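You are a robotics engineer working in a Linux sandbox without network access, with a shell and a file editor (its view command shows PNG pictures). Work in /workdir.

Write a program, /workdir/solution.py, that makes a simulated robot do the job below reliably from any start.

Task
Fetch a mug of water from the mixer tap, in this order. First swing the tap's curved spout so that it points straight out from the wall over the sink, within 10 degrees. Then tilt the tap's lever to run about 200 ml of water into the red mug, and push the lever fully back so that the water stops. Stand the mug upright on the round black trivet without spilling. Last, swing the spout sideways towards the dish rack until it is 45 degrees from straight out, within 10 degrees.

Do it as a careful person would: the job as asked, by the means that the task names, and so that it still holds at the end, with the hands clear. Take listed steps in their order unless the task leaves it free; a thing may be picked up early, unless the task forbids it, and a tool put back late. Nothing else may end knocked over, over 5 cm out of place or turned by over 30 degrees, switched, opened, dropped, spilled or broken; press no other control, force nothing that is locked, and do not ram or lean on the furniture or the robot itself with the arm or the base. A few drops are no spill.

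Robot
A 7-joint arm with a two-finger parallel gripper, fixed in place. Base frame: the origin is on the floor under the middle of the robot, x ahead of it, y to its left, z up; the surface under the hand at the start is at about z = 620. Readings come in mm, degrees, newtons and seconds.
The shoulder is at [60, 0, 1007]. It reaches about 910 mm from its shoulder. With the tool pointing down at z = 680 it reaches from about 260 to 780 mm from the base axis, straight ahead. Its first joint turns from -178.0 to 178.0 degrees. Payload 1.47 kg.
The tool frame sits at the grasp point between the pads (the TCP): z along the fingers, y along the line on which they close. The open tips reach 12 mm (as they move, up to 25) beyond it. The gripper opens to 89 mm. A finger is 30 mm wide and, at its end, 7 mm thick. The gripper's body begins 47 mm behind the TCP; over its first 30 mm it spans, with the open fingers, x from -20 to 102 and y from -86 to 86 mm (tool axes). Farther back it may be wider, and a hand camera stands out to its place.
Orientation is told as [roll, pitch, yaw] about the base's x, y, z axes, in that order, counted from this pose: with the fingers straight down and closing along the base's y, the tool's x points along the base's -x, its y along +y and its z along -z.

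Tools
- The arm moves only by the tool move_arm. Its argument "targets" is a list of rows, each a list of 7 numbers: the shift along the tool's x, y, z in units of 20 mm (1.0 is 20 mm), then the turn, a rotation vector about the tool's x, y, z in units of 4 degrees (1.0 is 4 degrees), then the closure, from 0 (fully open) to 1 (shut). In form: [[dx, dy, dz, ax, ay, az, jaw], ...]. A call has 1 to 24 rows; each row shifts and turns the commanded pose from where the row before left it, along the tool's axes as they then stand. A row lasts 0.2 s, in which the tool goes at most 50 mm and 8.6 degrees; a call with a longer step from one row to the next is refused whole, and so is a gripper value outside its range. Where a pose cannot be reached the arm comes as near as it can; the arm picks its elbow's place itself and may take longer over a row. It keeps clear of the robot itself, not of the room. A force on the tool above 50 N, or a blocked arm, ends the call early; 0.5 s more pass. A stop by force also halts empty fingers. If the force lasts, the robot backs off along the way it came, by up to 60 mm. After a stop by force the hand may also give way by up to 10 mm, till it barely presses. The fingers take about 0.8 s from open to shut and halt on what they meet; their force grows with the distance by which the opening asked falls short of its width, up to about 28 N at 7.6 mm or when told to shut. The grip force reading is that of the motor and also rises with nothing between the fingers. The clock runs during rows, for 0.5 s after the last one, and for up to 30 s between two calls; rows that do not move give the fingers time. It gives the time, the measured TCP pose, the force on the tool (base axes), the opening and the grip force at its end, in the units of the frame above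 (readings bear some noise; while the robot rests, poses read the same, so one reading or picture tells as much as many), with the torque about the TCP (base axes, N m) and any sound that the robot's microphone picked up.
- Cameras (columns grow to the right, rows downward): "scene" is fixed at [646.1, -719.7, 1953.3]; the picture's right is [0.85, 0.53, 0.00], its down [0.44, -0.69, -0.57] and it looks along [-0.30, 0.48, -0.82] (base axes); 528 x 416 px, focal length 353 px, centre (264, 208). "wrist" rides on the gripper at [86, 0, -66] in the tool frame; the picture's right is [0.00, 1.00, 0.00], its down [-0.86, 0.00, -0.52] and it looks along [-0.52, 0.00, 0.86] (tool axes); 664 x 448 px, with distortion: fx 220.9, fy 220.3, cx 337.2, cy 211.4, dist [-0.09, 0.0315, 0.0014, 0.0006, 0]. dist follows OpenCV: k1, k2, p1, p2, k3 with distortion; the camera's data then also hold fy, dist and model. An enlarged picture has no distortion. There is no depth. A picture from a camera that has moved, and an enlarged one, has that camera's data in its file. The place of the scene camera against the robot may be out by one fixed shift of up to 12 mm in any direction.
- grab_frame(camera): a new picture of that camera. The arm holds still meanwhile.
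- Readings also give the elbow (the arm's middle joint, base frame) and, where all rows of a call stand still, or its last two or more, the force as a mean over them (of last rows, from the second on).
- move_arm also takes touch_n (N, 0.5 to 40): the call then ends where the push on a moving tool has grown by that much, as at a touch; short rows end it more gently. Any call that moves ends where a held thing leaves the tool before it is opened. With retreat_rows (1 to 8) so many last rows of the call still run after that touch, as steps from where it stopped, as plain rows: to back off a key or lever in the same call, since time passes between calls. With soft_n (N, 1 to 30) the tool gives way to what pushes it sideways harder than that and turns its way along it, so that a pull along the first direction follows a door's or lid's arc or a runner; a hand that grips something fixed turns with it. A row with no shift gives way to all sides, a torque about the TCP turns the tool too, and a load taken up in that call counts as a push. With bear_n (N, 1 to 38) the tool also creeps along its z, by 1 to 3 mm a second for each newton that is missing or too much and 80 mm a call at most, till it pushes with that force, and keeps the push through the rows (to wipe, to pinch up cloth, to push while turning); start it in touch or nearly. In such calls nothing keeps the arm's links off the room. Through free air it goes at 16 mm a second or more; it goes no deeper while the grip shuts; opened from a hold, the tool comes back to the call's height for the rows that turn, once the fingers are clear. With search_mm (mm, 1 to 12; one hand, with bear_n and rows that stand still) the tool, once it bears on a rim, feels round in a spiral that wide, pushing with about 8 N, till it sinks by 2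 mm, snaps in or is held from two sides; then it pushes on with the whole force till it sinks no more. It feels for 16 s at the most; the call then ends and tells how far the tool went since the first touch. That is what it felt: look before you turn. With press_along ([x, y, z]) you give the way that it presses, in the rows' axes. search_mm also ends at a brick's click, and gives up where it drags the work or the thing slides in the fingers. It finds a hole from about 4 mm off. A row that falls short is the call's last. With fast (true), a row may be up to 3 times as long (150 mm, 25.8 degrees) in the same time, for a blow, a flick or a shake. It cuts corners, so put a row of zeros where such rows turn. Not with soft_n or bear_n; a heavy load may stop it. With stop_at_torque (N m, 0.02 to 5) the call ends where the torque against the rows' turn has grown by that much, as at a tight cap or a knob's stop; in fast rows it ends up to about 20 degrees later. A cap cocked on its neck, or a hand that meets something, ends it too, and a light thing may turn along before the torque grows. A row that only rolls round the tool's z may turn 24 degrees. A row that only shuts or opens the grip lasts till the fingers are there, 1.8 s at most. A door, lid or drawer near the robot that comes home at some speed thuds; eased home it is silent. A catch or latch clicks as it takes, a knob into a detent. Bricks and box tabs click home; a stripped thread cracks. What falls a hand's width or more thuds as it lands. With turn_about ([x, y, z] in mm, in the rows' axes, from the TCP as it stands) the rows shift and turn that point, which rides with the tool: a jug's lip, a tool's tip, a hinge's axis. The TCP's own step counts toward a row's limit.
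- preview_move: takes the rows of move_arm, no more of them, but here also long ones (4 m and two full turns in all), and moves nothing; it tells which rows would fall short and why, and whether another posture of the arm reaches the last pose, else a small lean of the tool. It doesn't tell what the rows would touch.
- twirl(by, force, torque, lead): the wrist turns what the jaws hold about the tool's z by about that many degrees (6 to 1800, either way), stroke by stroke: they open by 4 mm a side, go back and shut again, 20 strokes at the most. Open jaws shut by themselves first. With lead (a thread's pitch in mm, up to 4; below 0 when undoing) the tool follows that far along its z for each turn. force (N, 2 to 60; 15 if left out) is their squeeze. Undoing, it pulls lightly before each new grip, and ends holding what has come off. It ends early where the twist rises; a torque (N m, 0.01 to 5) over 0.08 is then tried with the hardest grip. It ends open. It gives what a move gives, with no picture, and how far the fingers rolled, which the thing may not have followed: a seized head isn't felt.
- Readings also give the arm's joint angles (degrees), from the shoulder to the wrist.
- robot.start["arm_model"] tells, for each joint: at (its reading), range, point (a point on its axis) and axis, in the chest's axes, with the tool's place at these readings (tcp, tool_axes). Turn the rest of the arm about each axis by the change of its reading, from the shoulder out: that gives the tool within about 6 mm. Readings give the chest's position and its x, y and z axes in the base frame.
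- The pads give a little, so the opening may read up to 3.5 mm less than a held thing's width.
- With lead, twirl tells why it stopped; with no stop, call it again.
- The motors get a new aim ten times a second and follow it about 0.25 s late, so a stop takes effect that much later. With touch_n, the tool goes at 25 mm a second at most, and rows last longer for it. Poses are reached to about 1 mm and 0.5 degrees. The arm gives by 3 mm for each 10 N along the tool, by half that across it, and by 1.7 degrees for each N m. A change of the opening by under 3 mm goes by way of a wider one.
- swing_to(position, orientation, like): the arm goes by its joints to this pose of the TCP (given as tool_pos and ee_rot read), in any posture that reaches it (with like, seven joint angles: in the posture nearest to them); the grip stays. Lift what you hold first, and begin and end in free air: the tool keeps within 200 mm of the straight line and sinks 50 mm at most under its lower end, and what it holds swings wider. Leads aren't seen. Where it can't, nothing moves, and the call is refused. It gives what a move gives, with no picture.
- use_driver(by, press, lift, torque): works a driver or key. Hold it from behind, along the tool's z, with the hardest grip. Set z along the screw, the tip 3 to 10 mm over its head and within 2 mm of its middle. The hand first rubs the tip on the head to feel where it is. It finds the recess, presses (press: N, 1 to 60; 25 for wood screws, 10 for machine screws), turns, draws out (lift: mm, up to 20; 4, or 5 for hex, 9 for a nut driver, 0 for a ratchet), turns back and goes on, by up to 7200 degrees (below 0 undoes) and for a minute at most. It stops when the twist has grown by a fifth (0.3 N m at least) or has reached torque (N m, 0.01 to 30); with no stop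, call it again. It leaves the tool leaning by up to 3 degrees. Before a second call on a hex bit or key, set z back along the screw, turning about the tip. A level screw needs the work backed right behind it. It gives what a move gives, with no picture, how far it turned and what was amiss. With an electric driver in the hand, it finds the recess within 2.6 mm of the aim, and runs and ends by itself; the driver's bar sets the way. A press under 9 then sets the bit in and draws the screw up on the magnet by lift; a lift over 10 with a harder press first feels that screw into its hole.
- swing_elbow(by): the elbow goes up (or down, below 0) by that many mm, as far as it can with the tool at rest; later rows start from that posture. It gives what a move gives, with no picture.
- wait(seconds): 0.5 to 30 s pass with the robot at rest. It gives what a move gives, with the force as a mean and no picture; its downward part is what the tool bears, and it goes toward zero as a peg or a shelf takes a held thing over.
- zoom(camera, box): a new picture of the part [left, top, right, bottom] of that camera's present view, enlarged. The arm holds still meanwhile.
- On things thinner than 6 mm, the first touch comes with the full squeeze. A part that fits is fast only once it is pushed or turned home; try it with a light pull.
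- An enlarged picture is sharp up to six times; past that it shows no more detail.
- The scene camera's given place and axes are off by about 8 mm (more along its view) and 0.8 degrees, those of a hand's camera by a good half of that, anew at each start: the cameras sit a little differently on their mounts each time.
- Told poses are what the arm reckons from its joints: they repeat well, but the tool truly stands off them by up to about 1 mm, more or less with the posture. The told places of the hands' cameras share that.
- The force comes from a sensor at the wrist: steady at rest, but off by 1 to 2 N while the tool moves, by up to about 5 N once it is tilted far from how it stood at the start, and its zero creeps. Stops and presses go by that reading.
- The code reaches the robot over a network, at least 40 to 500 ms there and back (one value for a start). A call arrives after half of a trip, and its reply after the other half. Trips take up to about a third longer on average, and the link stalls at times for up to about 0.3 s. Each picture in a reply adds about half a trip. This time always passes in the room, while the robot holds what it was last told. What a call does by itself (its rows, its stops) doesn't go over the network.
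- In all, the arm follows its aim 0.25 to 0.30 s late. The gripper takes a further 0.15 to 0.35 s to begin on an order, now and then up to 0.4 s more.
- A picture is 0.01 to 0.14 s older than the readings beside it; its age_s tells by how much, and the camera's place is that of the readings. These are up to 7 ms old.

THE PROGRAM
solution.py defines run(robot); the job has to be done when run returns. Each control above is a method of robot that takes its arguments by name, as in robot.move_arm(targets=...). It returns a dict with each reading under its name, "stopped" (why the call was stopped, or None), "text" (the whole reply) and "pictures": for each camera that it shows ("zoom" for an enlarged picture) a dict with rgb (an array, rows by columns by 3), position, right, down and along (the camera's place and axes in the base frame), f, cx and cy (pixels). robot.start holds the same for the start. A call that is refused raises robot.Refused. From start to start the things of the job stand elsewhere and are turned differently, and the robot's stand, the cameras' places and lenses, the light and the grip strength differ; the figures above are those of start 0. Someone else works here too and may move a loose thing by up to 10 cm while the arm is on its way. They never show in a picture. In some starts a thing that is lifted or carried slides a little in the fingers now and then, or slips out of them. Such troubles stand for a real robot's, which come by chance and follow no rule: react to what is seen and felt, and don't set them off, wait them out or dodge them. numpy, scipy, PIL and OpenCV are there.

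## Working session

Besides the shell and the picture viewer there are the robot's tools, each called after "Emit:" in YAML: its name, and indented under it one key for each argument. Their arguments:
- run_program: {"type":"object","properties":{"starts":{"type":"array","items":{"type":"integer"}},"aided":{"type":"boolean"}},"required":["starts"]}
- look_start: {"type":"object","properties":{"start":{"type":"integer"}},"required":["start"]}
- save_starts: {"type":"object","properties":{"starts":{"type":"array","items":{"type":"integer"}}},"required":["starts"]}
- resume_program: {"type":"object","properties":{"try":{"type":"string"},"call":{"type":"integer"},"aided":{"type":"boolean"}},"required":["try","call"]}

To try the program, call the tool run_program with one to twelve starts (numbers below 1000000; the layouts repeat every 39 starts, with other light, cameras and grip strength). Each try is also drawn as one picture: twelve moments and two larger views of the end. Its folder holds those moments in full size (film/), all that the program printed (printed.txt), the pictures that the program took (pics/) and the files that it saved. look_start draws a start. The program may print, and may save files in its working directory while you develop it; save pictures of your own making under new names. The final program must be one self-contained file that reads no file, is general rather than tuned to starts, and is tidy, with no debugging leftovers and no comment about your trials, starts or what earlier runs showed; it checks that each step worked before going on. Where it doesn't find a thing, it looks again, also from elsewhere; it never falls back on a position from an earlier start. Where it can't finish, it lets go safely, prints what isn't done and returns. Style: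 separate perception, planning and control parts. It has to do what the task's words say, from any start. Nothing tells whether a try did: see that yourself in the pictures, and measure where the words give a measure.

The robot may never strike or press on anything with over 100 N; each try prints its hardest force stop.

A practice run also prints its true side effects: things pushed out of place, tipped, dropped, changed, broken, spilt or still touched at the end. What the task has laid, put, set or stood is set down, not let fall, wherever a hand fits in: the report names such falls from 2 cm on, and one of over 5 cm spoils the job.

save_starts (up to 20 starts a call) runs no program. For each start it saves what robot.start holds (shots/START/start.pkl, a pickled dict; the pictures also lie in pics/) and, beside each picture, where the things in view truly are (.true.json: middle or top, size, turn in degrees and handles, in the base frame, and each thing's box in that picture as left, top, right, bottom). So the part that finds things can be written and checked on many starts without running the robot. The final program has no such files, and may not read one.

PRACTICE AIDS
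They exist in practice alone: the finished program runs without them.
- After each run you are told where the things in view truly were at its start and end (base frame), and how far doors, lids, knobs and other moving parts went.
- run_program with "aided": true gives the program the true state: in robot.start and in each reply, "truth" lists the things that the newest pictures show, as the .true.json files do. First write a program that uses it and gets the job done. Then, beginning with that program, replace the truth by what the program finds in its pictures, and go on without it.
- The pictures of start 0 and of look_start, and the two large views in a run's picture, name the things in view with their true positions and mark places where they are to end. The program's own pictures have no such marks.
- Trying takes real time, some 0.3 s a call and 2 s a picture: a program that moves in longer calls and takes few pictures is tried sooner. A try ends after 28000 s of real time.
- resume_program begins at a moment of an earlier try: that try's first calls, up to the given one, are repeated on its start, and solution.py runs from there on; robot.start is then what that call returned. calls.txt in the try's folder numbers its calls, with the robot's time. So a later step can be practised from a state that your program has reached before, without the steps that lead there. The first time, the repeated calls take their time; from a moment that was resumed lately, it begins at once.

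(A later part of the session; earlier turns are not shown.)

```bash
cd /workdir && cat > summ.py <<'E'
import pickle,json,glob,os
for i in sorted(int(os.path.basename(p)) for p in glob.glob('shots/*')):
    s=pickle.load(open(f'shots/{i}/start.pkl','rb'))
    th={}
    for c in('scene','wrist'):
        for t in json.load(open(f'shots/{i}/pics/000_{c}.true.json'))['things']: th[t['name']]=t
    print(i,s['tool_pos'],s['ee_rot'],s['chest position'],s['joint angles'],s['pictures']['scene']['position'],s['pictures']['scene']['f'],s['pictures']['scene']['rgb'].shape,s['pictures']['wrist']['f'],s['pictures']['wrist']['rgb'].shape)
    for n,t in th.items():
        if 'peg' in n: continue
        print('    ',{k:v for k,v in t.items() if k not in('box','moves')})
E
python3 summ.py
```

```text
0 [320.5, -1.6, 1318.8] [0.0, 0.0, 0.0] [-0.2, 0.0, 1006.9] [86.8, -34.1, -35.3, 70.2, -27.5, 135.3, -143.9] [ 646.1 -719.7 1953.3] 353.4 (416, 528, 3) 220.9 (448, 664, 3)
     {'name': 'tap spout', 'centre': [665.0, 227.0, 1127.0], 'handles': [[579.0, 299.0, 1156.0]], 'axis': [0.0, 0.0, 1.0], 'pivot': [726.0, 176.0, 946.0], 'now': -40.0, 'shut_open': [0.0, 60.0]}
     {'name': 'mug', 'centre': [235.0, -477.0, 893.0], 'size': [116.0, 78.0, 95.0], 'yaw': -179.0, 'tilt': 0, 'foot_top_z': [846.0, 941.0], 'handles': [[181.0, -479.0, 901.0]]}
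     {'name': 'trivet', 'top': [290.0, -630.0, 864.0], 'size': [122.0, 122.0], 'yaw': -90.0}
1 [314.6, -60.5, 1266.7] [0.0, 0.0, -0.1] [0.1, 0.0, 1007.0] [-96.1, -43.5, 32.1, 87.9, 27.6, 127.6, 126.2] [ 382.4 -985.4 1764.1] 321.9 (416, 528, 3) 220.9 (448, 664, 3)
     {'name': 'tap spout', 'centre': [665.0, 227.0, 1127.0], 'handles': [[579.0, 299.0, 1156.0]], 'axis': [0.0, 0.0, 1.0], 'pivot': [726.0, 176.0, 946.0], 'now': -40.0, 'shut_open': [0.0, 60.0]}
     {'name': 'mug', 'centre': [223.0, -485.0, 893.0], 'size': [116.0, 78.0, 95.0], 'yaw': 177.0, 'tilt': 0, 'foot_top_z': [846.0, 941.0], 'handles': [[169.0, -483.0, 901.0]]}
     {'name': 'trivet', 'top': [290.0, -630.0, 864.0], 'size': [122.0, 122.0], 'yaw': -90.0}
2 [387.8, 34.3, 1266.5] [0.0, -0.1, 0.0] [-0.0, 0.2, 1007.1] [74.8, -26.0, -41.5, 80.6, -19.3, 117.9, -153.0] [ 375.4 -879.1 1952.4] 308.6 (416, 528, 3) 220.9 (448, 664, 3)
     {'name': 'tap spout', 'centre': [665.0, 127.0, 1127.0], 'handles': [[579.0, 199.0, 1156.0]], 'axis': [0.0, 0.0, 1.0], 'pivot': [726.0, 76.0, 946.0], 'now': -40.0, 'shut_open': [0.0, 60.0]}
     {'name': 'mug', 'centre': [267.0, -579.0, 893.0], 'size': [116.0, 78.0, 95.0], 'yaw': 3.0, 'tilt': 0, 'foot_top_z': [846.0, 941.0], 'handles': [[320.0, -576.0, 901.0]]}
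     {'name': 'trivet', 'top': [290.0, -730.0, 864.0], 'size': [122.0, 122.0], 'yaw': -90.0}
     {'name': 'tap lever', 'centre': [664.0, 76.0, 916.0], 'handles': [[626.0, 76.0, 967.0]], 'axis': [0.0, -1.0, 0.0], 'pivot': [681.0, 76.0, 898.0], 'now': 0.0, 'shut_open': [0.0, 30.0]}
3 [218.5, -234.6, 1327.6] [-0.1, -0.2, -0.1] [0.1, 0.1, 1007.1] [-59.5, -13.6, 2.3, 66.1, 0.8, 127.4, 123.3] [ 472.9 -901.8 1926.4] 315.0 (416, 528, 3) 220.9 (448, 664, 3)
     {'name': 'tap spout', 'centre': [665.0, 127.0, 1127.0], 'handles': [[579.0, 199.0, 1156.0]], 'axis': [0.0, 0.0, 1.0], 'pivot': [726.0, 76.0, 946.0], 'now': -40.0, 'shut_open': [0.0, 60.0]}
     {'name': 'mug', 'centre': [334.0, -582.0, 893.0], 'size': [116.0, 78.0, 95.0], 'yaw': 3.0, 'tilt': 0, 'foot_top_z': [846.0, 941.0], 'handles': [[387.0, -579.0, 901.0]]}
     {'name': 'trivet', 'top': [290.0, -730.0, 864.0], 'size': [122.0, 122.0], 'yaw': -90.0}
4 [333.0, -205.9, 1266.8] [0.0, 0.1, 0.1] [0.0, -0.1, 1007.0] [-33.9, -13.3, -2.3, 79.4, -0.6, 113.9, 143.5] [  590.9 -1366.8  1802.1] 512.2 (416, 528, 3) 220.9 (448, 664, 3)
     {'name': 'tap spout', 'centre': [715.0, 227.0, 1127.0], 'handles': [[629.0, 299.0, 1156.0]], 'axis': [0.0, 0.0, 1.0], 'pivot': [776.0, 176.0, 946.0], 'now': -40.0, 'shut_open': [0.0, 60.0]}
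     {'name': 'mug', 'centre': [330.0, -508.0, 894.0], 'size': [116.0, 78.0, 95.0], 'yaw': -90.0, 'tilt': 0, 'foot_top_z': [846.0, 942.0], 'handles': [[330.0, -561.0, 902.0]]}
     {'name': 'trivet', 'top': [340.0, -630.0, 864.0], 'size': [122.0, 122.0], 'yaw': -90.0}
     {'name': 'beige cloth', 'centre': [327.0, -295.0, 848.0], 'corners': [[452.0, -381.0, 848.0], [407.0, -159.0, 850.0], [204.0, -205.0, 821.0], [238.0, -431.0, 850.0]], 'top_z': 854.0, 'own_corners': [[204.0, -205.0, 821.0], [238.0, -431.0, 850.0], [452.0, -381.0, 848.0], [407.0, -159.0, 850.0]], 'lies_open': 0.99}
     {'name': 'dotted bowl', 'centre': [544.0, -362.0, 901.0], 'size': [94.0, 92.0, 66.0], 'yaw': -90.0, 'tilt': 180, 'foot_top_z': [867.0, 934.0]}
5 [296.0, 122.5, 1266.3] [0.0, 0.0, -0.1] [0.1, -0.0, 1007.1] [65.8, -29.7, -20.1, 89.9, -11.1, 117.8, -137.0] [ -23.6 -829.3 1869.5] 331.9 (416, 528, 3) 220.9 (448, 664, 3)
     {'name': 'tap spout', 'centre': [715.0, 127.0, 1127.0], 'handles': [[629.0, 199.0, 1156.0]], 'axis': [0.0, 0.0, 1.0], 'pivot': [776.0, 76.0, 946.0], 'now': -40.0, 'shut_open': [0.0, 60.0]}
     {'name': 'mug', 'centre': [330.0, -608.0, 894.0], 'size': [116.0, 78.0, 95.0], 'yaw': -90.0, 'tilt': 0, 'foot_top_z': [846.0, 942.0], 'handles': [[330.0, -661.0, 902.0]]}
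     {'name': 'trivet', 'top': [340.0, -730.0, 864.0], 'size': [122.0, 122.0], 'yaw': -90.0}
6 [269.6, -173.0, 1296.2] [0.0, -0.1, -0.1] [-0.1, 0.1, 1007.0] [-31.2, -21.3, -4.9, 80.0, -2.0, 121.2, 143.2] [ 675.9 -989.3 1762.2] 337.3 (416, 528, 3) 220.9 (448, 664, 3)
     {'name': 'tap spout', 'centre': [765.0, 177.0, 1127.0], 'handles': [[679.0, 249.0, 1156.0]], 'axis': [0.0, 0.0, 1.0], 'pivot': [826.0, 126.0, 946.0], 'now': -40.0, 'shut_open': [0.0, 60.0]}
     {'name': 'mug', 'centre': [380.0, -558.0, 894.0], 'size': [116.0, 78.0, 95.0], 'yaw': -90.0, 'tilt': 0, 'foot_top_z': [846.0, 942.0], 'handles': [[380.0, -611.0, 902.0]]}
     {'name': 'trivet', 'top': [390.0, -680.0, 864.0], 'size': [122.0, 122.0], 'yaw': -90.0}
7 [331.0, 209.5, 1266.2] [0.0, -0.1, 0.0] [0.1, 0.1, 1007.0] [52.6, -13.6, -11.1, 79.5, -2.9, 113.7, -139.3] [ 399.4 -813.2 1935.7] 315.0 (416, 528, 3) 220.9 (448, 664, 3)
     {'name': 'tap spout', 'centre': [665.0, 227.0, 1127.0], 'handles': [[579.0, 299.0, 1156.0]], 'axis': [0.0, 0.0, 1.0], 'pivot': [726.0, 176.0, 946.0], 'now': -40.0, 'shut_open': [0.0, 60.0]}
     {'name': 'mug', 'centre': [280.0, -508.0, 894.0], 'size': [116.0, 78.0, 95.0], 'yaw': -90.0, 'tilt': 0, 'foot_top_z': [846.0, 942.0], 'handles': [[280.0, -561.0, 902.0]]}
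     {'name': 'trivet', 'top': [290.0, -630.0, 864.0], 'size': [122.0, 122.0], 'yaw': -90.0}
8 [319.1, 30.9, 1265.7] [-0.2, 0.0, 0.0] [0.1, 0.0, 1006.7] [79.9, -39.9, -31.0, 88.9, -23.7, 124.5, -138.7] [  -5.9 -932.1 1818.1] 333.3 (416, 528, 3) 220.9 (448, 664, 3)
     {'name': 'tap spout', 'centre': [665.0, 127.0, 1127.0], 'handles': [[579.0, 199.0, 1156.0]], 'axis': [0.0, 0.0, 1.0], 'pivot': [726.0, 76.0, 946.0], 'now': -40.0, 'shut_open': [0.0, 60.0]}
     {'name': 'mug', 'centre': [280.0, -608.0, 894.0], 'size': [116.0, 78.0, 95.0], 'yaw': -90.0, 'tilt': 0, 'foot_top_z': [846.0, 942.0], 'handles': [[280.0, -661.0, 902.0]]}
     {'name': 'trivet', 'top': [290.0, -730.0, 864.0], 'size': [122.0, 122.0], 'yaw': -90.0}
9 [289.0, -136.8, 1317.6] [0.0, 0.1, -0.1] [0.1, -0.1, 1007.0] [-38.1, -18.4, 4.4, 72.6, 1.6, 125.8, 147.1] [ 585.3 -814.  1927.3] 331.9 (416, 528, 3) 220.9 (448, 664, 3)
     {'name': 'tap spout', 'centre': [665.0, 177.0, 1127.0], 'handles': [[579.0, 249.0, 1156.0]], 'axis': [0.0, 0.0, 1.0], 'pivot': [726.0, 126.0, 946.0], 'now': -40.0, 'shut_open': [0.0, 60.0]}
     {'name': 'mug', 'centre': [280.0, -558.0, 894.0], 'size': [116.0, 78.0, 95.0], 'yaw': -90.0, 'tilt': 0, 'foot_top_z': [846.0, 942.0], 'handles': [[280.0, -611.0, 902.0]]}
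     {'name': 'trivet', 'top': [290.0, -680.0, 864.0], 'size': [122.0, 122.0], 'yaw': -90.0}
10 [227.1, -225.9, 1319.1] [0.0, -0.1, 0.0] [-0.0, -0.0, 1007.1] [-56.0, -15.6, 1.6, 70.0, 0.6, 125.6, 125.8] [ -90.1 -855.  1804.1] 342.7 (416, 528, 3) 220.9 (448, 664, 3)
     {'name': 'tap spout', 'centre': [715.0, 127.0, 1127.0], 'handles': [[629.0, 199.0, 1156.0]], 'axis': [0.0, 0.0, 1.0], 'pivot': [776.0, 76.0, 946.0], 'now': -40.0, 'shut_open': [0.0, 60.0]}
     {'name': 'mug', 'centre': [330.0, -608.0, 894.0], 'size': [116.0, 78.0, 95.0], 'yaw': -90.0, 'tilt': 0, 'foot_top_z': [846.0, 942.0], 'handles': [[330.0, -661.0, 902.0]]}
     {'name': 'trivet', 'top': [340.0, -730.0, 864.0], 'size': [122.0, 122.0], 'yaw': -90.0}
11 [304.5, 98.2, 1292.8] [0.0, 0.0, 0.0] [0.0, 0.1, 1007.0] [72.4, -28.2, -25.7, 81.4, -14.2, 123.6, -138.6] [  27.7 -862.9 1796.4] 332.4 (416, 528, 3) 220.9 (448, 664, 3)
     {'name': 'tap spout', 'centre': [765.0, 177.0, 1127.0], 'handles': [[679.0, 249.0, 1156.0]], 'axis': [0.0, 0.0, 1.0], 'pivot': [826.0, 126.0, 946.0], 'now': -40.0, 'shut_open': [0.0, 60.0]}
     {'name': 'mug', 'centre': [380.0, -558.0, 894.0], 'size': [116.0, 78.0, 95.0], 'yaw': -90.0, 'tilt': 0, 'foot_top_z': [846.0, 942.0], 'handles': [[380.0, -611.0, 902.0]]}
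     {'name': 'trivet', 'top': [390.0, -680.0, 864.0], 'size': [122.0, 122.0], 'yaw': -90.0}
12 [285.7, 268.1, 1266.3] [0.1, -0.1, 0.0] [0.0, 0.1, 1006.9] [48.2, -11.9, 1.4, 78.2, 0.2, 113.5, -130.4] [  553.4 -1252.2  1966.8] 450.4 (416, 528, 3) 220.9 (448, 664, 3)
     {'name': 'tap spout', 'centre': [665.0, 227.0, 1127.0], 'handles': [[579.0, 299.0, 1156.0]], 'axis': [0.0, 0.0, 1.0], 'pivot': [726.0, 176.0, 946.0], 'now': -40.0, 'shut_open': [0.0, 60.0]}
     {'name': 'mug', 'centre': [280.0, -508.0, 894.0], 'size': [116.0, 78.0, 95.0], 'yaw': -90.0, 'tilt': 0, 'foot_top_z': [846.0, 942.0], 'handles': [[280.0, -561.0, 902.0]]}
     {'name': 'trivet', 'top': [290.0, -630.0, 864.0], 'size': [122.0, 122.0], 'yaw': -90.0}
     {'name': 'clear plastic bag', 'centre': [348.0, 587.0, 1016.0], 'corners': [[514.0, 593.0, 846.0], [513.0, 639.0, 858.0], [252.0, 609.0, 870.0], [274.0, 543.0, 1061.0]], 'top_z': 1160.0}
     {'name': 'round cleaning brush', 'centre': [297.0, 587.0, 993.0], 'size': [82.0, 82.0, 287.0], 'yaw': -90.0, 'tilt': 0, 'foot_top_z': [850.0, 1137.0], 'handles': [[316.0, 576.0, 1070.0]]}
13 [319.0, 32.5, 1287.3] [0.2, 0.1, -0.1] [0.1, -0.1, 1007.0] [90.5, -39.9, -32.9, 81.5, -26.8, 130.1, -134.0] [-141.6 -998.8 1639.3] 364.1 (416, 528, 3) 220.9 (448, 664, 3)
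     {'name': 'tap spout', 'centre': [665.0, 127.0, 1127.0], 'handles': [[579.0, 199.0, 1156.0]], 'axis': [0.0, 0.0, 1.0], 'pivot': [726.0, 76.0, 946.0], 'now': -40.0, 'shut_open': [0.0, 60.0]}
     {'name': 'mug', 'centre': [280.0, -608.0, 894.0], 'size': [116.0, 78.0, 95.0], 'yaw': -90.0, 'tilt': 0, 'foot_top_z': [846.0, 942.0], 'handles': [[280.0, -661.0, 902.0]]}
     {'name': 'trivet', 'top': [290.0, -730.0, 864.0], 'size': [122.0, 122.0], 'yaw': -90.0}
14 [313.5, -66.2, 1266.3] [0.0, 0.0, 0.0] [-0.1, 0.1, 1007.1] [-96.6, -43.2, 32.2, 87.9, 27.2, 127.2, 125.3] [-160.5 -930.6 1645.4] 359.1 (416, 528, 3) 220.9 (448, 664, 3)
     {'name': 'tap spout', 'centre': [665.0, 177.0, 1127.0], 'handles': [[579.0, 249.0, 1156.0]], 'axis': [0.0, 0.0, 1.0], 'pivot': [726.0, 126.0, 946.0], 'now': -40.0, 'shut_open': [0.0, 60.0]}
     {'name': 'mug', 'centre': [280.0, -558.0, 894.0], 'size': [116.0, 78.0, 95.0], 'yaw': -90.0, 'tilt': 0, 'foot_top_z': [846.0, 942.0], 'handles': [[280.0, -611.0, 902.0]]}
     {'name': 'trivet', 'top': [290.0, -680.0, 864.0], 'size': [122.0, 122.0], 'yaw': -90.0}
15 [309.2, 85.0, 1325.8] [0.0, 0.0, 0.0] [0.0, 0.0, 1007.0] [70.1, -21.7, -28.0, 69.1, -13.0, 129.6, -144.6] [  28.3 -767.1 1940.4] 324.8 (416, 528, 3) 220.9 (448, 664, 3)
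     {'name': 'tap spout', 'centre': [715.0, 127.0, 1127.0], 'handles': [[629.0, 199.0, 1156.0]], 'axis': [0.0, 0.0, 1.0], 'pivot': [776.0, 76.0, 946.0], 'now': -40.0, 'shut_open': [0.0, 60.0]}
     {'name': 'mug', 'centre': [330.0, -608.0, 894.0], 'size': [116.0, 78.0, 95.0], 'yaw': -90.0, 'tilt': 0, 'foot_top_z': [846.0, 942.0], 'handles': [[330.0, -661.0, 902.0]]}
     {'name': 'trivet', 'top': [340.0, -730.0, 864.0], 'size': [122.0, 122.0], 'yaw': -90.0}
16 [307.0, -90.8, 1324.0] [0.0, -0.1, -0.2] [0.1, 0.0, 1007.1] [-41.9, -18.4, 12.8, 70.4, 5.1, 127.4, 153.5] [  69.9  460.3 1781.8] 469.5 (416, 528, 3) 220.9 (448, 664, 3)
     {'name': 'tap spout', 'centre': [765.0, 177.0, 1127.0], 'handles': [[679.0, 249.0, 1156.0]], 'axis': [0.0, 0.0, 1.0], 'pivot': [826.0, 126.0, 946.0], 'now': -40.0, 'shut_open': [0.0, 60.0]}
     {'name': 'mug', 'centre': [380.0, -558.0, 894.0], 'size': [116.0, 78.0, 95.0], 'yaw': -90.0, 'tilt': 0, 'foot_top_z': [846.0, 942.0], 'handles': [[380.0, -611.0, 902.0]]}
     {'name': 'trivet', 'top': [390.0, -680.0, 864.0], 'size': [122.0, 122.0], 'yaw': -90.0}
17 [357.8, -159.4, 1266.3] [0.0, 0.0, 0.0] [-0.0, -0.0, 1007.1] [-39.1, -14.3, 8.1, 80.3, 2.2, 113.9, 149.6] [ 648.1 -751.1 1929.5] 351.3 (416, 528, 3) 220.9 (448, 664, 3)
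     {'name': 'tap spout', 'centre': [665.0, 227.0, 1127.0], 'handles': [[579.0, 299.0, 1156.0]], 'axis': [0.0, 0.0, 1.0], 'pivot': [726.0, 176.0, 946.0], 'now': -40.0, 'shut_open': [0.0, 60.0]}
     {'name': 'mug', 'centre': [280.0, -508.0, 894.0], 'size': [116.0, 78.0, 95.0], 'yaw': -90.0, 'tilt': 0, 'foot_top_z': [846.0, 942.0], 'handles': [[280.0, -561.0, 902.0]]}
     {'name': 'trivet', 'top': [290.0, -630.0, 864.0], 'size': [122.0, 122.0], 'yaw': -90.0}
     {'name': 'brown cloth', 'centre': [580.0, -202.0, 926.0], 'corners': [[704.0, -226.0, 902.0], [710.0, -190.0, 950.0], [454.0, -187.0, 926.0], [454.0, -223.0, 900.0]], 'top_z': 965.0, 'own_corners': [[454.0, -223.0, 900.0], [704.0, -226.0, 902.0], [703.0, -194.0, 871.0], [457.0, -197.0, 876.0]], 'lies_open': 0.26}
     {'name': 'dotted bowl', 'centre': [494.0, -362.0, 901.0], 'size': [94.0, 92.0, 66.0], 'yaw': -90.0, 'tilt': 180, 'foot_top_z': [867.0, 934.0]}
     {'name': 'clear plastic tub', 'centre': [595.0, -301.0, 921.0], 'size': [132.0, 129.0, 106.0], 'yaw': -90.0, 'tilt': 180, 'foot_top_z': [867.0, 974.0]}
     {'name': 'beige cloth', 'centre': [277.0, -295.0, 848.0], 'corners': [[401.0, -381.0, 848.0], [357.0, -159.0, 850.0], [154.0, -205.0, 821.0], [188.0, -431.0, 850.0]], 'top_z': 854.0, 'own_corners': [[154.0, -205.0, 821.0], [188.0, -431.0, 850.0], [401.0, -381.0, 848.0], [357.0, -159.0, 850.0]], 'lies_open': 0.99}
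18 [318.8, 33.3, 1266.1] [0.0, 0.0, 0.0] [-0.1, 0.0, 1007.0] [77.3, -38.8, -30.4, 89.0, -22.4, 123.6, -140.0] [ -64.4 -831.2 1874.2] 335.1 (416, 528, 3) 220.9 (448, 664, 3)
     {'name': 'tap spout', 'centre': [665.0, 127.0, 1127.0], 'handles': [[579.0, 199.0, 1156.0]], 'axis': [0.0, 0.0, 1.0], 'pivot': [726.0, 76.0, 946.0], 'now': -40.0, 'shut_open': [0.0, 60.0]}
     {'name': 'mug', 'centre': [280.0, -608.0, 894.0], 'size': [116.0, 78.0, 95.0], 'yaw': -90.0, 'tilt': 0, 'foot_top_z': [846.0, 942.0], 'handles': [[280.0, -661.0, 902.0]]}
     {'name': 'trivet', 'top': [290.0, -730.0, 864.0], 'size': [122.0, 122.0], 'yaw': -90.0}
19 [330.6, 159.4, 1266.4] [0.0, 0.0, 0.0] [-0.1, 0.1, 1006.8] [66.2, -20.8, -23.0, 83.9, -8.8, 115.2, -139.2] [ 169.1 -881.7 1883.3] 304.2 (416, 528, 3) 220.9 (448, 664, 3)
     {'name': 'tap spout', 'centre': [665.0, 177.0, 1127.0], 'handles': [[579.0, 249.0, 1156.0]], 'axis': [0.0, 0.0, 1.0], 'pivot': [726.0, 126.0, 946.0], 'now': -40.0, 'shut_open': [0.0, 60.0]}
     {'name': 'mug', 'centre': [280.0, -558.0, 894.0], 'size': [116.0, 78.0, 95.0], 'yaw': -90.0, 'tilt': 0, 'foot_top_z': [846.0, 942.0], 'handles': [[280.0, -611.0, 902.0]]}
     {'name': 'trivet', 'top': [290.0, -680.0, 864.0], 'size': [122.0, 122.0], 'yaw': -90.0}
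20 [346.4, -187.9, 1265.8] [0.0, 0.1, -0.1] [-0.2, 0.0, 1007.1] [-35.9, -13.2, 2.1, 79.5, 0.4, 113.8, 146.4] [  393.9 -1366.7  1949.9] 431.5 (416, 528, 3) 220.9 (448, 664, 3)
     {'name': 'tap spout', 'centre': [715.0, 127.0, 1127.0], 'handles': [[629.0, 199.0, 1156.0]], 'axis': [0.0, 0.0, 1.0], 'pivot': [776.0, 76.0, 946.0], 'now': -40.0, 'shut_open': [0.0, 60.0]}
< truncated lines 92-94 >
...9.9, -13.5, 118.7, -136.0] [  358.9 -1079.3  1670.6] 320.4 (416, 528, 3) 220.9 (448, 664, 3)
     {'name': 'tap spout', 'centre': [765.0, 177.0, 1127.0], 'handles': [[679.0, 249.0, 1156.0]], 'axis': [0.0, 0.0, 1.0], 'pivot': [826.0, 126.0, 946.0], 'now': -40.0, 'shut_open': [0.0, 60.0]}
     {'name': 'mug', 'centre': [380.0, -558.0, 894.0], 'size': [116.0, 78.0, 95.0], 'yaw': -90.0, 'tilt': 0, 'foot_top_z': [846.0, 942.0], 'handles': [[380.0, -611.0, 902.0]]}
     {'name': 'trivet', 'top': [390.0, -680.0, 864.0], 'size': [122.0, 122.0], 'yaw': -90.0}
22 [326.6, 235.2, 1266.3] [0.1, 0.0, -0.1] [0.1, 0.1, 1007.1] [50.0, -10.9, -6.8, 77.1, -1.4, 113.6, -137.2] [  233.5 -1062.6  1635.5] 329.8 (416, 528, 3) 220.9 (448, 664, 3)
     {'name': 'tap spout', 'centre': [665.0, 227.0, 1127.0], 'handles': [[579.0, 299.0, 1156.0]], 'axis': [0.0, 0.0, 1.0], 'pivot': [726.0, 176.0, 946.0], 'now': -40.0, 'shut_open': [0.0, 60.0]}
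     {'name': 'mug', 'centre': [280.0, -508.0, 894.0], 'size': [116.0, 78.0, 95.0], 'yaw': -90.0, 'tilt': 0, 'foot_top_z': [846.0, 942.0], 'handles': [[280.0, -561.0, 902.0]]}
     {'name': 'trivet', 'top': [290.0, -630.0, 864.0], 'size': [122.0, 122.0], 'yaw': -90.0}
23 [202.2, -249.5, 1266.5] [-0.2, 0.1, 0.1] [0.1, -0.0, 1007.0] [-59.7, -23.0, -0.3, 87.8, -0.3, 115.1, 119.8] [ 292.5 -893.5 1939. ] 302.7 (416, 528, 3) 220.9 (448, 664, 3)
     {'name': 'tap spout', 'centre': [665.0, 127.0, 1127.0], 'handles': [[579.0, 199.0, 1156.0]], 'axis': [0.0, 0.0, 1.0], 'pivot': [726.0, 76.0, 946.0], 'now': -40.0, 'shut_open': [0.0, 60.0]}
     {'name': 'mug', 'centre': [280.0, -608.0, 894.0], 'size': [116.0, 78.0, 95.0], 'yaw': -90.0, 'tilt': 0, 'foot_top_z': [846.0, 942.0], 'handles': [[280.0, -661.0, 902.0]]}
     {'name': 'trivet', 'top': [290.0, -730.0, 864.0], 'size': [122.0, 122.0], 'yaw': -90.0}
     {'name': 'beige cloth', 'centre': [277.0, -395.0, 848.0], 'corners': [[401.0, -481.0, 848.0], [357.0, -259.0, 850.0], [154.0, -305.0, 821.0], [188.0, -531.0, 850.0]], 'top_z': 854.0, 'own_corners': [[154.0, -305.0, 821.0], [188.0, -531.0, 850.0], [401.0, -481.0, 848.0], [357.0, -259.0, 850.0]], 'lies_open': 0.99}
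24 [296.5, -255.8, 1266.3] [0.0, 0.0, 0.0] [-0.1, 0.1, 1007.0] [-24.7, -12.8, -17.1, 78.4, -4.1, 113.9, 137.0] [  425.3 -1167.5  2116.7] 421.3 (416, 528, 3) 220.9 (448, 664, 3)
     {'name': 'tap spout', 'centre': [665.0, 177.0, 1127.0], 'handles': [[579.0, 249.0, 1156.0]], 'axis': [0.0, 0.0, 1.0], 'pivot': [726.0, 126.0, 946.0], 'now': -40.0, 'shut_open': [0.0, 60.0]}
     {'name': 'mug', 'centre': [280.0, -558.0, 894.0], 'size': [116.0, 78.0, 95.0], 'yaw': -90.0, 'tilt': 0, 'foot_top_z': [846.0, 942.0], 'handles': [[280.0, -611.0, 902.0]]}
     {'name': 'trivet', 'top': [290.0, -680.0, 864.0], 'size': [122.0, 122.0], 'yaw': -90.0}
     {'name': 'beige cloth', 'centre': [277.0, -345.0, 848.0], 'corners': [[401.0, -431.0, 848.0], [357.0, -209.0, 850.0], [154.0, -255.0, 821.0], [188.0, -481.0, 850.0]], 'top_z': 854.0, 'own_corners': [[154.0, -255.0, 821.0], [188.0, -481.0, 850.0], [401.0, -431.0, 848.0], [357.0, -209.0, 850.0]], 'lies_open': 0.99}
     {'name': 'dotted bowl', 'centre': [494.0, -412.0, 901.0], 'size': [94.0, 92.0, 66.0], 'yaw': -90.0, 'tilt': 180, 'foot_top_z': [867.0, 934.0]}
     {'name': 'brown cloth', 'centre': [580.0, -252.0, 926.0], 'corners': [[704.0, -276.0, 902.0], [710.0, -240.0, 950.0], [454.0, -237.0, 926.0], [454.0, -273.0, 900.0]], 'top_z': 965.0, 'own_corners': [[454.0, -273.0, 900.0], [704.0, -276.0, 902.0], [703.0, -244.0, 871.0], [457.0, -247.0, 876.0]], 'lies_open': 0.26}
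25 [297.6, 254.3, 1266.2] [0.0, 0.0, -0.1] [-0.3, 0.1, 1007.2] [44.5, -12.1, 1.9, 78.5, 0.4, 113.7, -133.4] [  699.3 -1044.6  1678. ] 343.8 (416, 528, 3) 220.9 (448, 664, 3)
     {'name': 'tap spout', 'centre': [765.0, 177.0, 1127.0], 'handles': [[679.0, 249.0, 1156.0]], 'axis': [0.0, 0.0, 1.0], 'pivot': [826.0, 126.0, 946.0], 'now': -40.0, 'shut_open': [0.0, 60.0]}
     {'name': 'mug', 'centre': [380.0, -558.0, 894.0], 'size': [116.0, 78.0, 95.0], 'yaw': -90.0, 'tilt': 0, 'foot_top_z': [846.0, 942.0], 'handles': [[380.0, -611.0, 902.0]]}
     {'name': 'trivet', 'top': [390.0, -680.0, 864.0], 'size': [122.0, 122.0], 'yaw': -90.0}
     {'name': 'clear plastic bag', 'centre': [448.0, 537.0, 1016.0], 'corners': [[614.0, 542.0, 846.0], [613.0, 589.0, 858.0], [352.0, 559.0, 870.0], [374.0, 493.0, 1061.0]], 'top_z': 1160.0}
     {'name': 'round cleaning brush', 'centre': [397.0, 537.0, 993.0], 'size': [82.0, 82.0, 287.0], 'yaw': -90.0, 'tilt': 0, 'foot_top_z': [850.0, 1137.0], 'handles': [[416.0, 526.0, 1070.0]]}
26 [320.2, -5.6, 1319.8] [0.0, 0.0, 0.0] [0.1, 0.1, 1007.0] [76.4, -30.6, -34.6, 70.6, -23.2, 132.9, -150.5] [  612.1 -1004.9  1680. ] 350.9 (416, 528, 3) 220.9 (448, 664, 3)
     {'name': 'tap spout', 'centre': [665.0, 227.0, 1127.0], 'handles': [[579.0, 299.0, 1156.0]], 'axis': [0.0, 0.0, 1.0], 'pivot': [726.0, 176.0, 946.0], 'now': -40.0, 'shut_open': [0.0, 60.0]}
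     {'name': 'mug', 'centre': [280.0, -508.0, 894.0], 'size': [116.0, 78.0, 95.0], 'yaw': -90.0, 'tilt': 0, 'foot_top_z': [846.0, 942.0], 'handles': [[280.0, -561.0, 902.0]]}
     {'name': 'trivet', 'top': [290.0, -630.0, 864.0], 'size': [122.0, 122.0], 'yaw': -90.0}
27 [374.0, 115.1, 1266.4] [0.0, -0.1, -0.1] [0.0, 0.1, 1006.9] [82.3, -22.6, -40.0, 80.1, -16.0, 116.6, -142.6] [  74.7 -816.6 1948.5] 315.3 (416, 528, 3) 220.9 (448, 664, 3)
     {'name': 'tap spout', 'centre': [665.0, 127.0, 1127.0], 'handles': [[579.0, 199.0, 1156.0]], 'axis': [0.0, 0.0, 1.0], 'pivot': [726.0, 76.0, 946.0], 'now': -40.0, 'shut_open': [0.0, 60.0]}
     {'name': 'mug', 'centre': [280.0, -608.0, 894.0], 'size': [116.0, 78.0, 95.0], 'yaw': -90.0, 'tilt': 0, 'foot_top_z': [846.0, 942.0], 'handles': [[280.0, -661.0, 902.0]]}
     {'name': 'trivet', 'top': [290.0, -730.0, 864.0], 'size': [122.0, 122.0], 'yaw': -90.0}
     {'name': 'scouring cream flip cap', 'centre': [744.0, 287.0, 1091.0], 'handles': [[722.0, 290.0, 1088.0]], 'axis': [0.14, 0.99, 0.0], 'pivot': [766.0, 284.0, 1084.0], 'now': -0.0, 'shut_open': [0.0, 150.0]}
28 [315.3, 56.8, 1297.6] [0.0, 0.0, -0.1] [0.0, 0.0, 1007.1] [72.9, -30.1, -29.1, 79.7, -17.5, 125.9, -143.2] [  408.4 -1037.3  1736. ] 319.9 (416, 528, 3) 220.9 (448, 664, 3)
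     {'name': 'tap spout', 'centre': [665.0, 177.0, 1127.0], 'handles': [[579.0, 249.0, 1156.0]], 'axis': [0.0, 0.0, 1.0], 'pivot': [726.0, 126.0, 946.0], 'now': -40.0, 'shut_open': [0.0, 60.0]}
     {'name': 'mug', 'centre': [280.0, -558.0, 894.0], 'size': [116.0, 78.0, 95.0], 'yaw': -90.0, 'tilt': 0, 'foot_top_z': [846.0, 942.0], 'handles': [[280.0, -611.0, 902.0]]}
     {'name': 'trivet', 'top': [290.0, -680.0, 864.0], 'size': [122.0, 122.0], 'yaw': -90.0}
29 [298.7, -115.9, 1303.7] [0.0, 0.0, -0.1] [0.1, 0.0, 1007.0] [-39.1, -21.3, 7.6, 78.0, 3.3, 123.1, 149.8] [ 564.8 -933.8 1791.7] 340.1 (416, 528, 3) 220.9 (448, 664, 3)
     {'name': 'tap spout', 'centre': [665.0, 227.0, 1127.0], 'handles': [[579.0, 299.0, 1156.0]], 'axis': [0.0, 0.0, 1.0], 'pivot': [726.0, 176.0, 946.0], 'now': -40.0, 'shut_open': [0.0, 60.0]}
     {'name': 'mug', 'centre': [280.0, -508.0, 894.0], 'size': [116.0, 78.0, 95.0], 'yaw': -90.0, 'tilt': 0, 'foot_top_z': [846.0, 942.0], 'handles': [[280.0, -561.0, 902.0]]}
     {'name': 'trivet', 'top': [290.0, -630.0, 864.0], 'size': [122.0, 122.0], 'yaw': -90.0}
30 [273.7, 165.4, 1301.4] [-0.1, 0.0, 0.0] [-0.0, 0.0, 1006.9] [48.9, -20.7, -6.5, 78.2, -2.8, 122.5, -138.7] [  497.4 -1426.3  1849.2] 453.4 (416, 528, 3) 220.9 (448, 664, 3)
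     {'name': 'tap spout', 'centre': [665.0, 127.0, 1127.0], 'handles': [[579.0, 199.0, 1156.0]], 'axis': [0.0, 0.0, 1.0], 'pivot': [726.0, 76.0, 946.0], 'now': -40.0, 'shut_open': [0.0, 60.0]}
     {'name': 'mug', 'centre': [280.0, -608.0, 894.0], 'size': [116.0, 78.0, 95.0], 'yaw': -90.0, 'tilt': 0, 'foot_top_z': [846.0, 942.0], 'handles': [[280.0, -661.0, 902.0]]}
     {'name': 'trivet', 'top': [290.0, -730.0, 864.0], 'size': [122.0, 122.0], 'yaw': -90.0}
31 [306.9, 242.7, 1266.9] [0.0, 0.0, 0.0] [-0.0, -0.1, 1006.9] [45.1, -12.5, -0.5, 78.7, -0.1, 113.7, -135.3] [  434.4 -1087.4  1657.7] 328.4 (416, 528, 3) 220.9 (448, 664, 3)
     {'name': 'tap spout', 'centre': [665.0, 177.0, 1127.0], 'handles': [[579.0, 249.0, 1156.0]], 'axis': [0.0, 0.0, 1.0], 'pivot': [726.0, 126.0, 946.0], 'now': -40.0, 'shut_open': [0.0, 60.0]}
     {'name': 'mug', 'centre': [280.0, -558.0, 894.0], 'size': [116.0, 78.0, 95.0], 'yaw': -90.0, 'tilt': 0, 'foot_top_z': [846.0, 942.0], 'handles': [[280.0, -611.0, 902.0]]}
     {'name': 'trivet', 'top': [290.0, -680.0, 864.0], 'size': [122.0, 122.0], 'yaw': -90.0}
     {'name': 'clear plastic bag', 'centre': [348.0, 537.0, 1016.0], 'corners': [[514.0, 542.0, 846.0], [513.0, 589.0, 858.0], [252.0, 559.0, 870.0], [274.0, 493.0, 1061.0]], 'top_z': 1160.0}
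     {'name': 'round cleaning brush', 'centre': [297.0, 537.0, 993.0], 'size': [82.0, 82.0, 287.0], 'yaw': -90.0, 'tilt': 0, 'foot_top_z': [850.0, 1137.0], 'handles': [[316.0, 526.0, 1070.0]]}
32 [271.6, -239.3, 1266.2] [0.1, 0.0, 0.1] [0.1, 0.1, 1007.0] [-47.7, -17.4, -0.5, 83.2, -0.1, 114.2, 131.6] [ 383.  -822.8 1928.7] 313.1 (416, 528, 3) 220.9 (448, 664, 3)
     {'name': 'tap spout', 'centre': [665.0, 227.0, 1127.0], 'handles': [[579.0, 299.0, 1156.0]], 'axis': [0.0, 0.0, 1.0], 'pivot': [726.0, 176.0, 946.0], 'now': -40.0, 'shut_open': [0.0, 60.0]}
     {'name': 'mug', 'centre': [280.0, -508.0, 894.0], 'size': [116.0, 78.0, 95.0], 'yaw': -90.0, 'tilt': 0, 'foot_top_z': [846.0, 942.0], 'handles': [[280.0, -561.0, 902.0]]}
     {'name': 'trivet', 'top': [290.0, -630.0, 864.0], 'size': [122.0, 122.0], 'yaw': -90.0}
     {'name': 'beige cloth', 'centre': [277.0, -295.0, 848.0], 'corners': [[401.0, -381.0, 848.0], [357.0, -159.0, 850.0], [154.0, -205.0, 821.0], [188.0, -431.0, 850.0]], 'top_z': 854.0, 'own_corners': [[154.0, -205.0, 821.0], [188.0, -431.0, 850.0], [401.0, -381.0, 848.0], [357.0, -159.0, 850.0]], 'lies_open': 0.99}
     {'name': 'dotted bowl', 'centre': [494.0, -362.0, 901.0], 'size': [94.0, 92.0, 66.0], 'yaw': -90.0, 'tilt': 180, 'foot_top_z': [867.0, 934.0]}
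33 [224.1, -229.0, 1266.2] [0.0, 0.0, 0.0] [0.0, 0.2, 1007.0] [-54.5, -23.8, 0.0, 88.4, 0.0, 115.4, 125.6] [ 524.2 -926.7 1896.7] 321.1 (416, 528, 3) 220.9 (448, 664, 3)
     {'name': 'tap spout', 'centre': [665.0, 127.0, 1127.0], 'handles': [[579.0, 199.0, 1156.0]], 'axis': [0.0, 0.0, 1.0], 'pivot': [726.0, 76.0, 946.0], 'now': -40.0, 'shut_open': [0.0, 60.0]}
     {'name': 'mug', 'centre': [280.0, -608.0, 894.0], 'size': [116.0, 78.0, 95.0], 'yaw': -90.0, 'tilt': 0, 'foot_top_z': [846.0, 942.0], 'handles': [[280.0, -661.0, 902.0]]}
     {'name': 'trivet', 'top': [290.0, -730.0, 864.0], 'size': [122.0, 122.0], 'yaw': -90.0}
34 [318.8, 32.9, 1266.8] [0.0, -0.1, 0.0] [-0.0, 0.1, 1007.0] [77.5, -38.9, -30.3, 88.9, -22.6, 123.7, -140.0] [ 492.4 -957.8 1820.1] 324.1 (416, 528, 3) 220.9 (448, 664, 3)
     {'name': 'tap spout', 'centre': [665.0, 177.0, 1127.0], 'handles': [[579.0, 249.0, 1156.0]], 'axis': [0.0, 0.0, 1.0], 'pivot': [726.0, 126.0, 946.0], 'now': -40.0, 'shut_open': [0.0, 60.0]}
     {'name': 'mug', 'centre': [280.0, -558.0, 894.0], 'size': [116.0, 78.0, 95.0], 'yaw': -90.0, 'tilt': 0, 'foot_top_z': [846.0, 942.0], 'handles': [[280.0, -611.0, 902.0]]}
     {'name': 'trivet', 'top': [290.0, -680.0, 864.0], 'size': [122.0, 122.0], 'yaw': -90.0}
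35 [210.4, -241.6, 1266.4] [0.0, 0.0, 0.0] [0.0, -0.1, 1007.0] [-58.4, -23.4, 0.2, 88.1, 0.1, 115.3, 121.8] [ 624.7 -782.4 1938. ] 339.4 (416, 528, 3) 220.9 (448, 664, 3)
     {'name': 'tap spout', 'centre': [665.0, 177.0, 1127.0], 'handles': [[579.0, 249.0, 1156.0]], 'axis': [0.0, 0.0, 1.0], 'pivot': [726.0, 126.0, 946.0], 'now': -40.0, 'shut_open': [0.0, 60.0]}
     {'name': 'mug', 'centre': [280.0, -558.0, 894.0], 'size': [116.0, 78.0, 95.0], 'yaw': -90.0, 'tilt': 0, 'foot_top_z': [846.0, 942.0], 'handles': [[280.0, -611.0, 902.0]]}
     {'name': 'trivet', 'top': [290.0, -680.0, 864.0], 'size': [122.0, 122.0], 'yaw': -90.0}
     {'name': 'beige cloth', 'centre': [277.0, -345.0, 848.0], 'corners': [[402.0, -431.0, 848.0], [357.0, -209.0, 850.0], [154.0, -255.0, 821.0], [188.0, -481.0, 850.0]], 'top_z': 854.0, 'own_corners': [[154.0, -255.0, 821.0], [188.0, -481.0, 850.0], [402.0, -431.0, 848.0], [357.0, -209.0, 850.0]], 'lies_open': 0.99}
36 [362.5, -147.7, 1266.7] [0.0, 0.0, -0.1] [-0.1, 0.1, 1007.0] [-38.9, -14.5, 9.4, 80.4, 2.6, 113.9, 151.3] [  306.7 -1319.1  1944.1] 430.6 (416, 528, 3) 220.9 (448, 664, 3)
     {'name': 'tap spout', 'centre': [665.0, 177.0, 1127.0], 'handles': [[579.0, 249.0, 1156.0]], 'axis': [0.0, 0.0, 1.0], 'pivot': [726.0, 126.0, 946.0], 'now': -40.0, 'shut_open': [0.0, 60.0]}
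     {'name': 'mug', 'centre': [280.0, -558.0, 894.0], 'size': [116.0, 78.0, 95.0], 'yaw': -90.0, 'tilt': 0, 'foot_top_z': [846.0, 942.0], 'handles': [[280.0, -611.0, 902.0]]}
     {'name': 'trivet', 'top': [290.0, -680.0, 864.0], 'size': [122.0, 122.0], 'yaw': -90.0}
     {'name': 'brown cloth', 'centre': [580.0, -252.0, 926.0], 'corners': [[704.0, -276.0, 902.0], [710.0, -240.0, 950.0], [454.0, -237.0, 926.0], [454.0, -273.0, 900.0]], 'top_z': 965.0, 'own_corners': [[454.0, -273.0, 900.0], [704.0, -276.0, 902.0], [703.0, -244.0, 871.0], [457.0, -247.0, 876.0]], 'lies_open': 0.26}
37 [344.8, -121.2, 1266.9] [0.0, 0.0, 0.3] [0.0, -0.0, 1007.0] [-100.8, -33.5, 40.0, 82.6, 24.7, 121.8, 127.5] [  213.4 -1086.5  1645.2] 322.8 (416, 528, 3) 220.9 (448, 664, 3)
     {'name': 'tap spout', 'centre': [665.0, 177.0, 1127.0], 'handles': [[579.0, 249.0, 1156.0]], 'axis': [0.0, 0.0, 1.0], 'pivot': [726.0, 126.0, 946.0], 'now': -40.0, 'shut_open': [0.0, 60.0]}
     {'name': 'mug', 'centre': [280.0, -558.0, 894.0], 'size': [116.0, 78.0, 95.0], 'yaw': -90.0, 'tilt': 0, 'foot_top_z': [846.0, 942.0], 'handles': [[280.0, -611.0, 902.0]]}
     {'name': 'trivet', 'top': [290.0, -680.0, 864.0], 'size': [122.0, 122.0], 'yaw': -90.0}
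     {'name': 'brown cloth', 'centre': [580.0, -252.0, 926.0], 'corners': [[704.0, -276.0, 902.0], [710.0, -240.0, 950.0], [454.0, -237.0, 926.0], [454.0, -273.0, 900.0]], 'top_z': 965.0, 'own_corners': [[454.0, -273.0, 900.0], [704.0, -276.0, 902.0], [703.0, -244.0, 871.0], [457.0, -247.0, 876.0]], 'lies_open': 0.26}
38 [218.1, -234.8, 1306.7] [0.0, 0.0, 0.0] [-0.1, 0.1, 1006.9] [-49.9, -17.6, -3.9, 74.6, -1.4, 122.9, 125.6] [  337.4 -1018.1  1763.4] 313.6 (416, 528, 3) 220.9 (448, 664, 3)
     {'name': 'tap spout', 'centre': [665.0, 177.0, 1127.0], 'handles': [[579.0, 249.0, 1156.0]], 'axis': [0.0, 0.0, 1.0], 'pivot': [726.0, 126.0, 946.0], 'now': -40.0, 'shut_open': [0.0, 60.0]}
     {'name': 'mug', 'centre': [280.0, -558.0, 894.0], 'size': [116.0, 78.0, 95.0], 'yaw': -90.0, 'tilt': 0, 'foot_top_z': [846.0, 942.0], 'handles': [[280.0, -611.0, 902.0]]}
     {'name': 'trivet', 'top': [290.0, -680.0, 864.0], 'size': [122.0, 122.0], 'yaw': -90.0}
```

```bash
cd /workdir && mkdir -p view && cat > mont.py <<'E'
import sys,cv2,numpy as np
def mont(files,cols,out,scale=1.0):
    ims=[cv2.imread(f) if isinstance(f,str) else f for f in files]
    h=max(i.shape[0] for i in ims); w=max(i.shape[1] for i in ims)
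    rows=(len(ims)+cols-1)//cols
    M=np.zeros((rows*h,cols*w,3),np.uint8)
    for k,i in enumerate(ims):
        M[(k//cols)*h:(k//cols)*h+i.shape[0],(k%cols)*w:(k%cols)*w+i.shape[1]]=i
    if scale!=1: M=cv2.resize(M,None,fx=scale,fy=scale,interpolation=cv2.INTER_AREA if scale<1 else cv2.INTER_CUBIC)
    cv2.imwrite(out,M)
if __name__=='__main__':
    mont(sys.argv[4:],int(sys.argv[2]),sys.argv[1],float(sys.argv[3]))
E
python3 mont.py view/a.png 3 1 $(for i in 0 1 2 3 4 5 6 13 16; do echo shots/$i/pics/000_scene.png; done)
python3 mont.py view/b.png 3 1 $(for i in 0 1 2 3 4 5 6 7 12; do echo shots/$i/pics/000_wrist.png; done)
```

```text
(no output)
```

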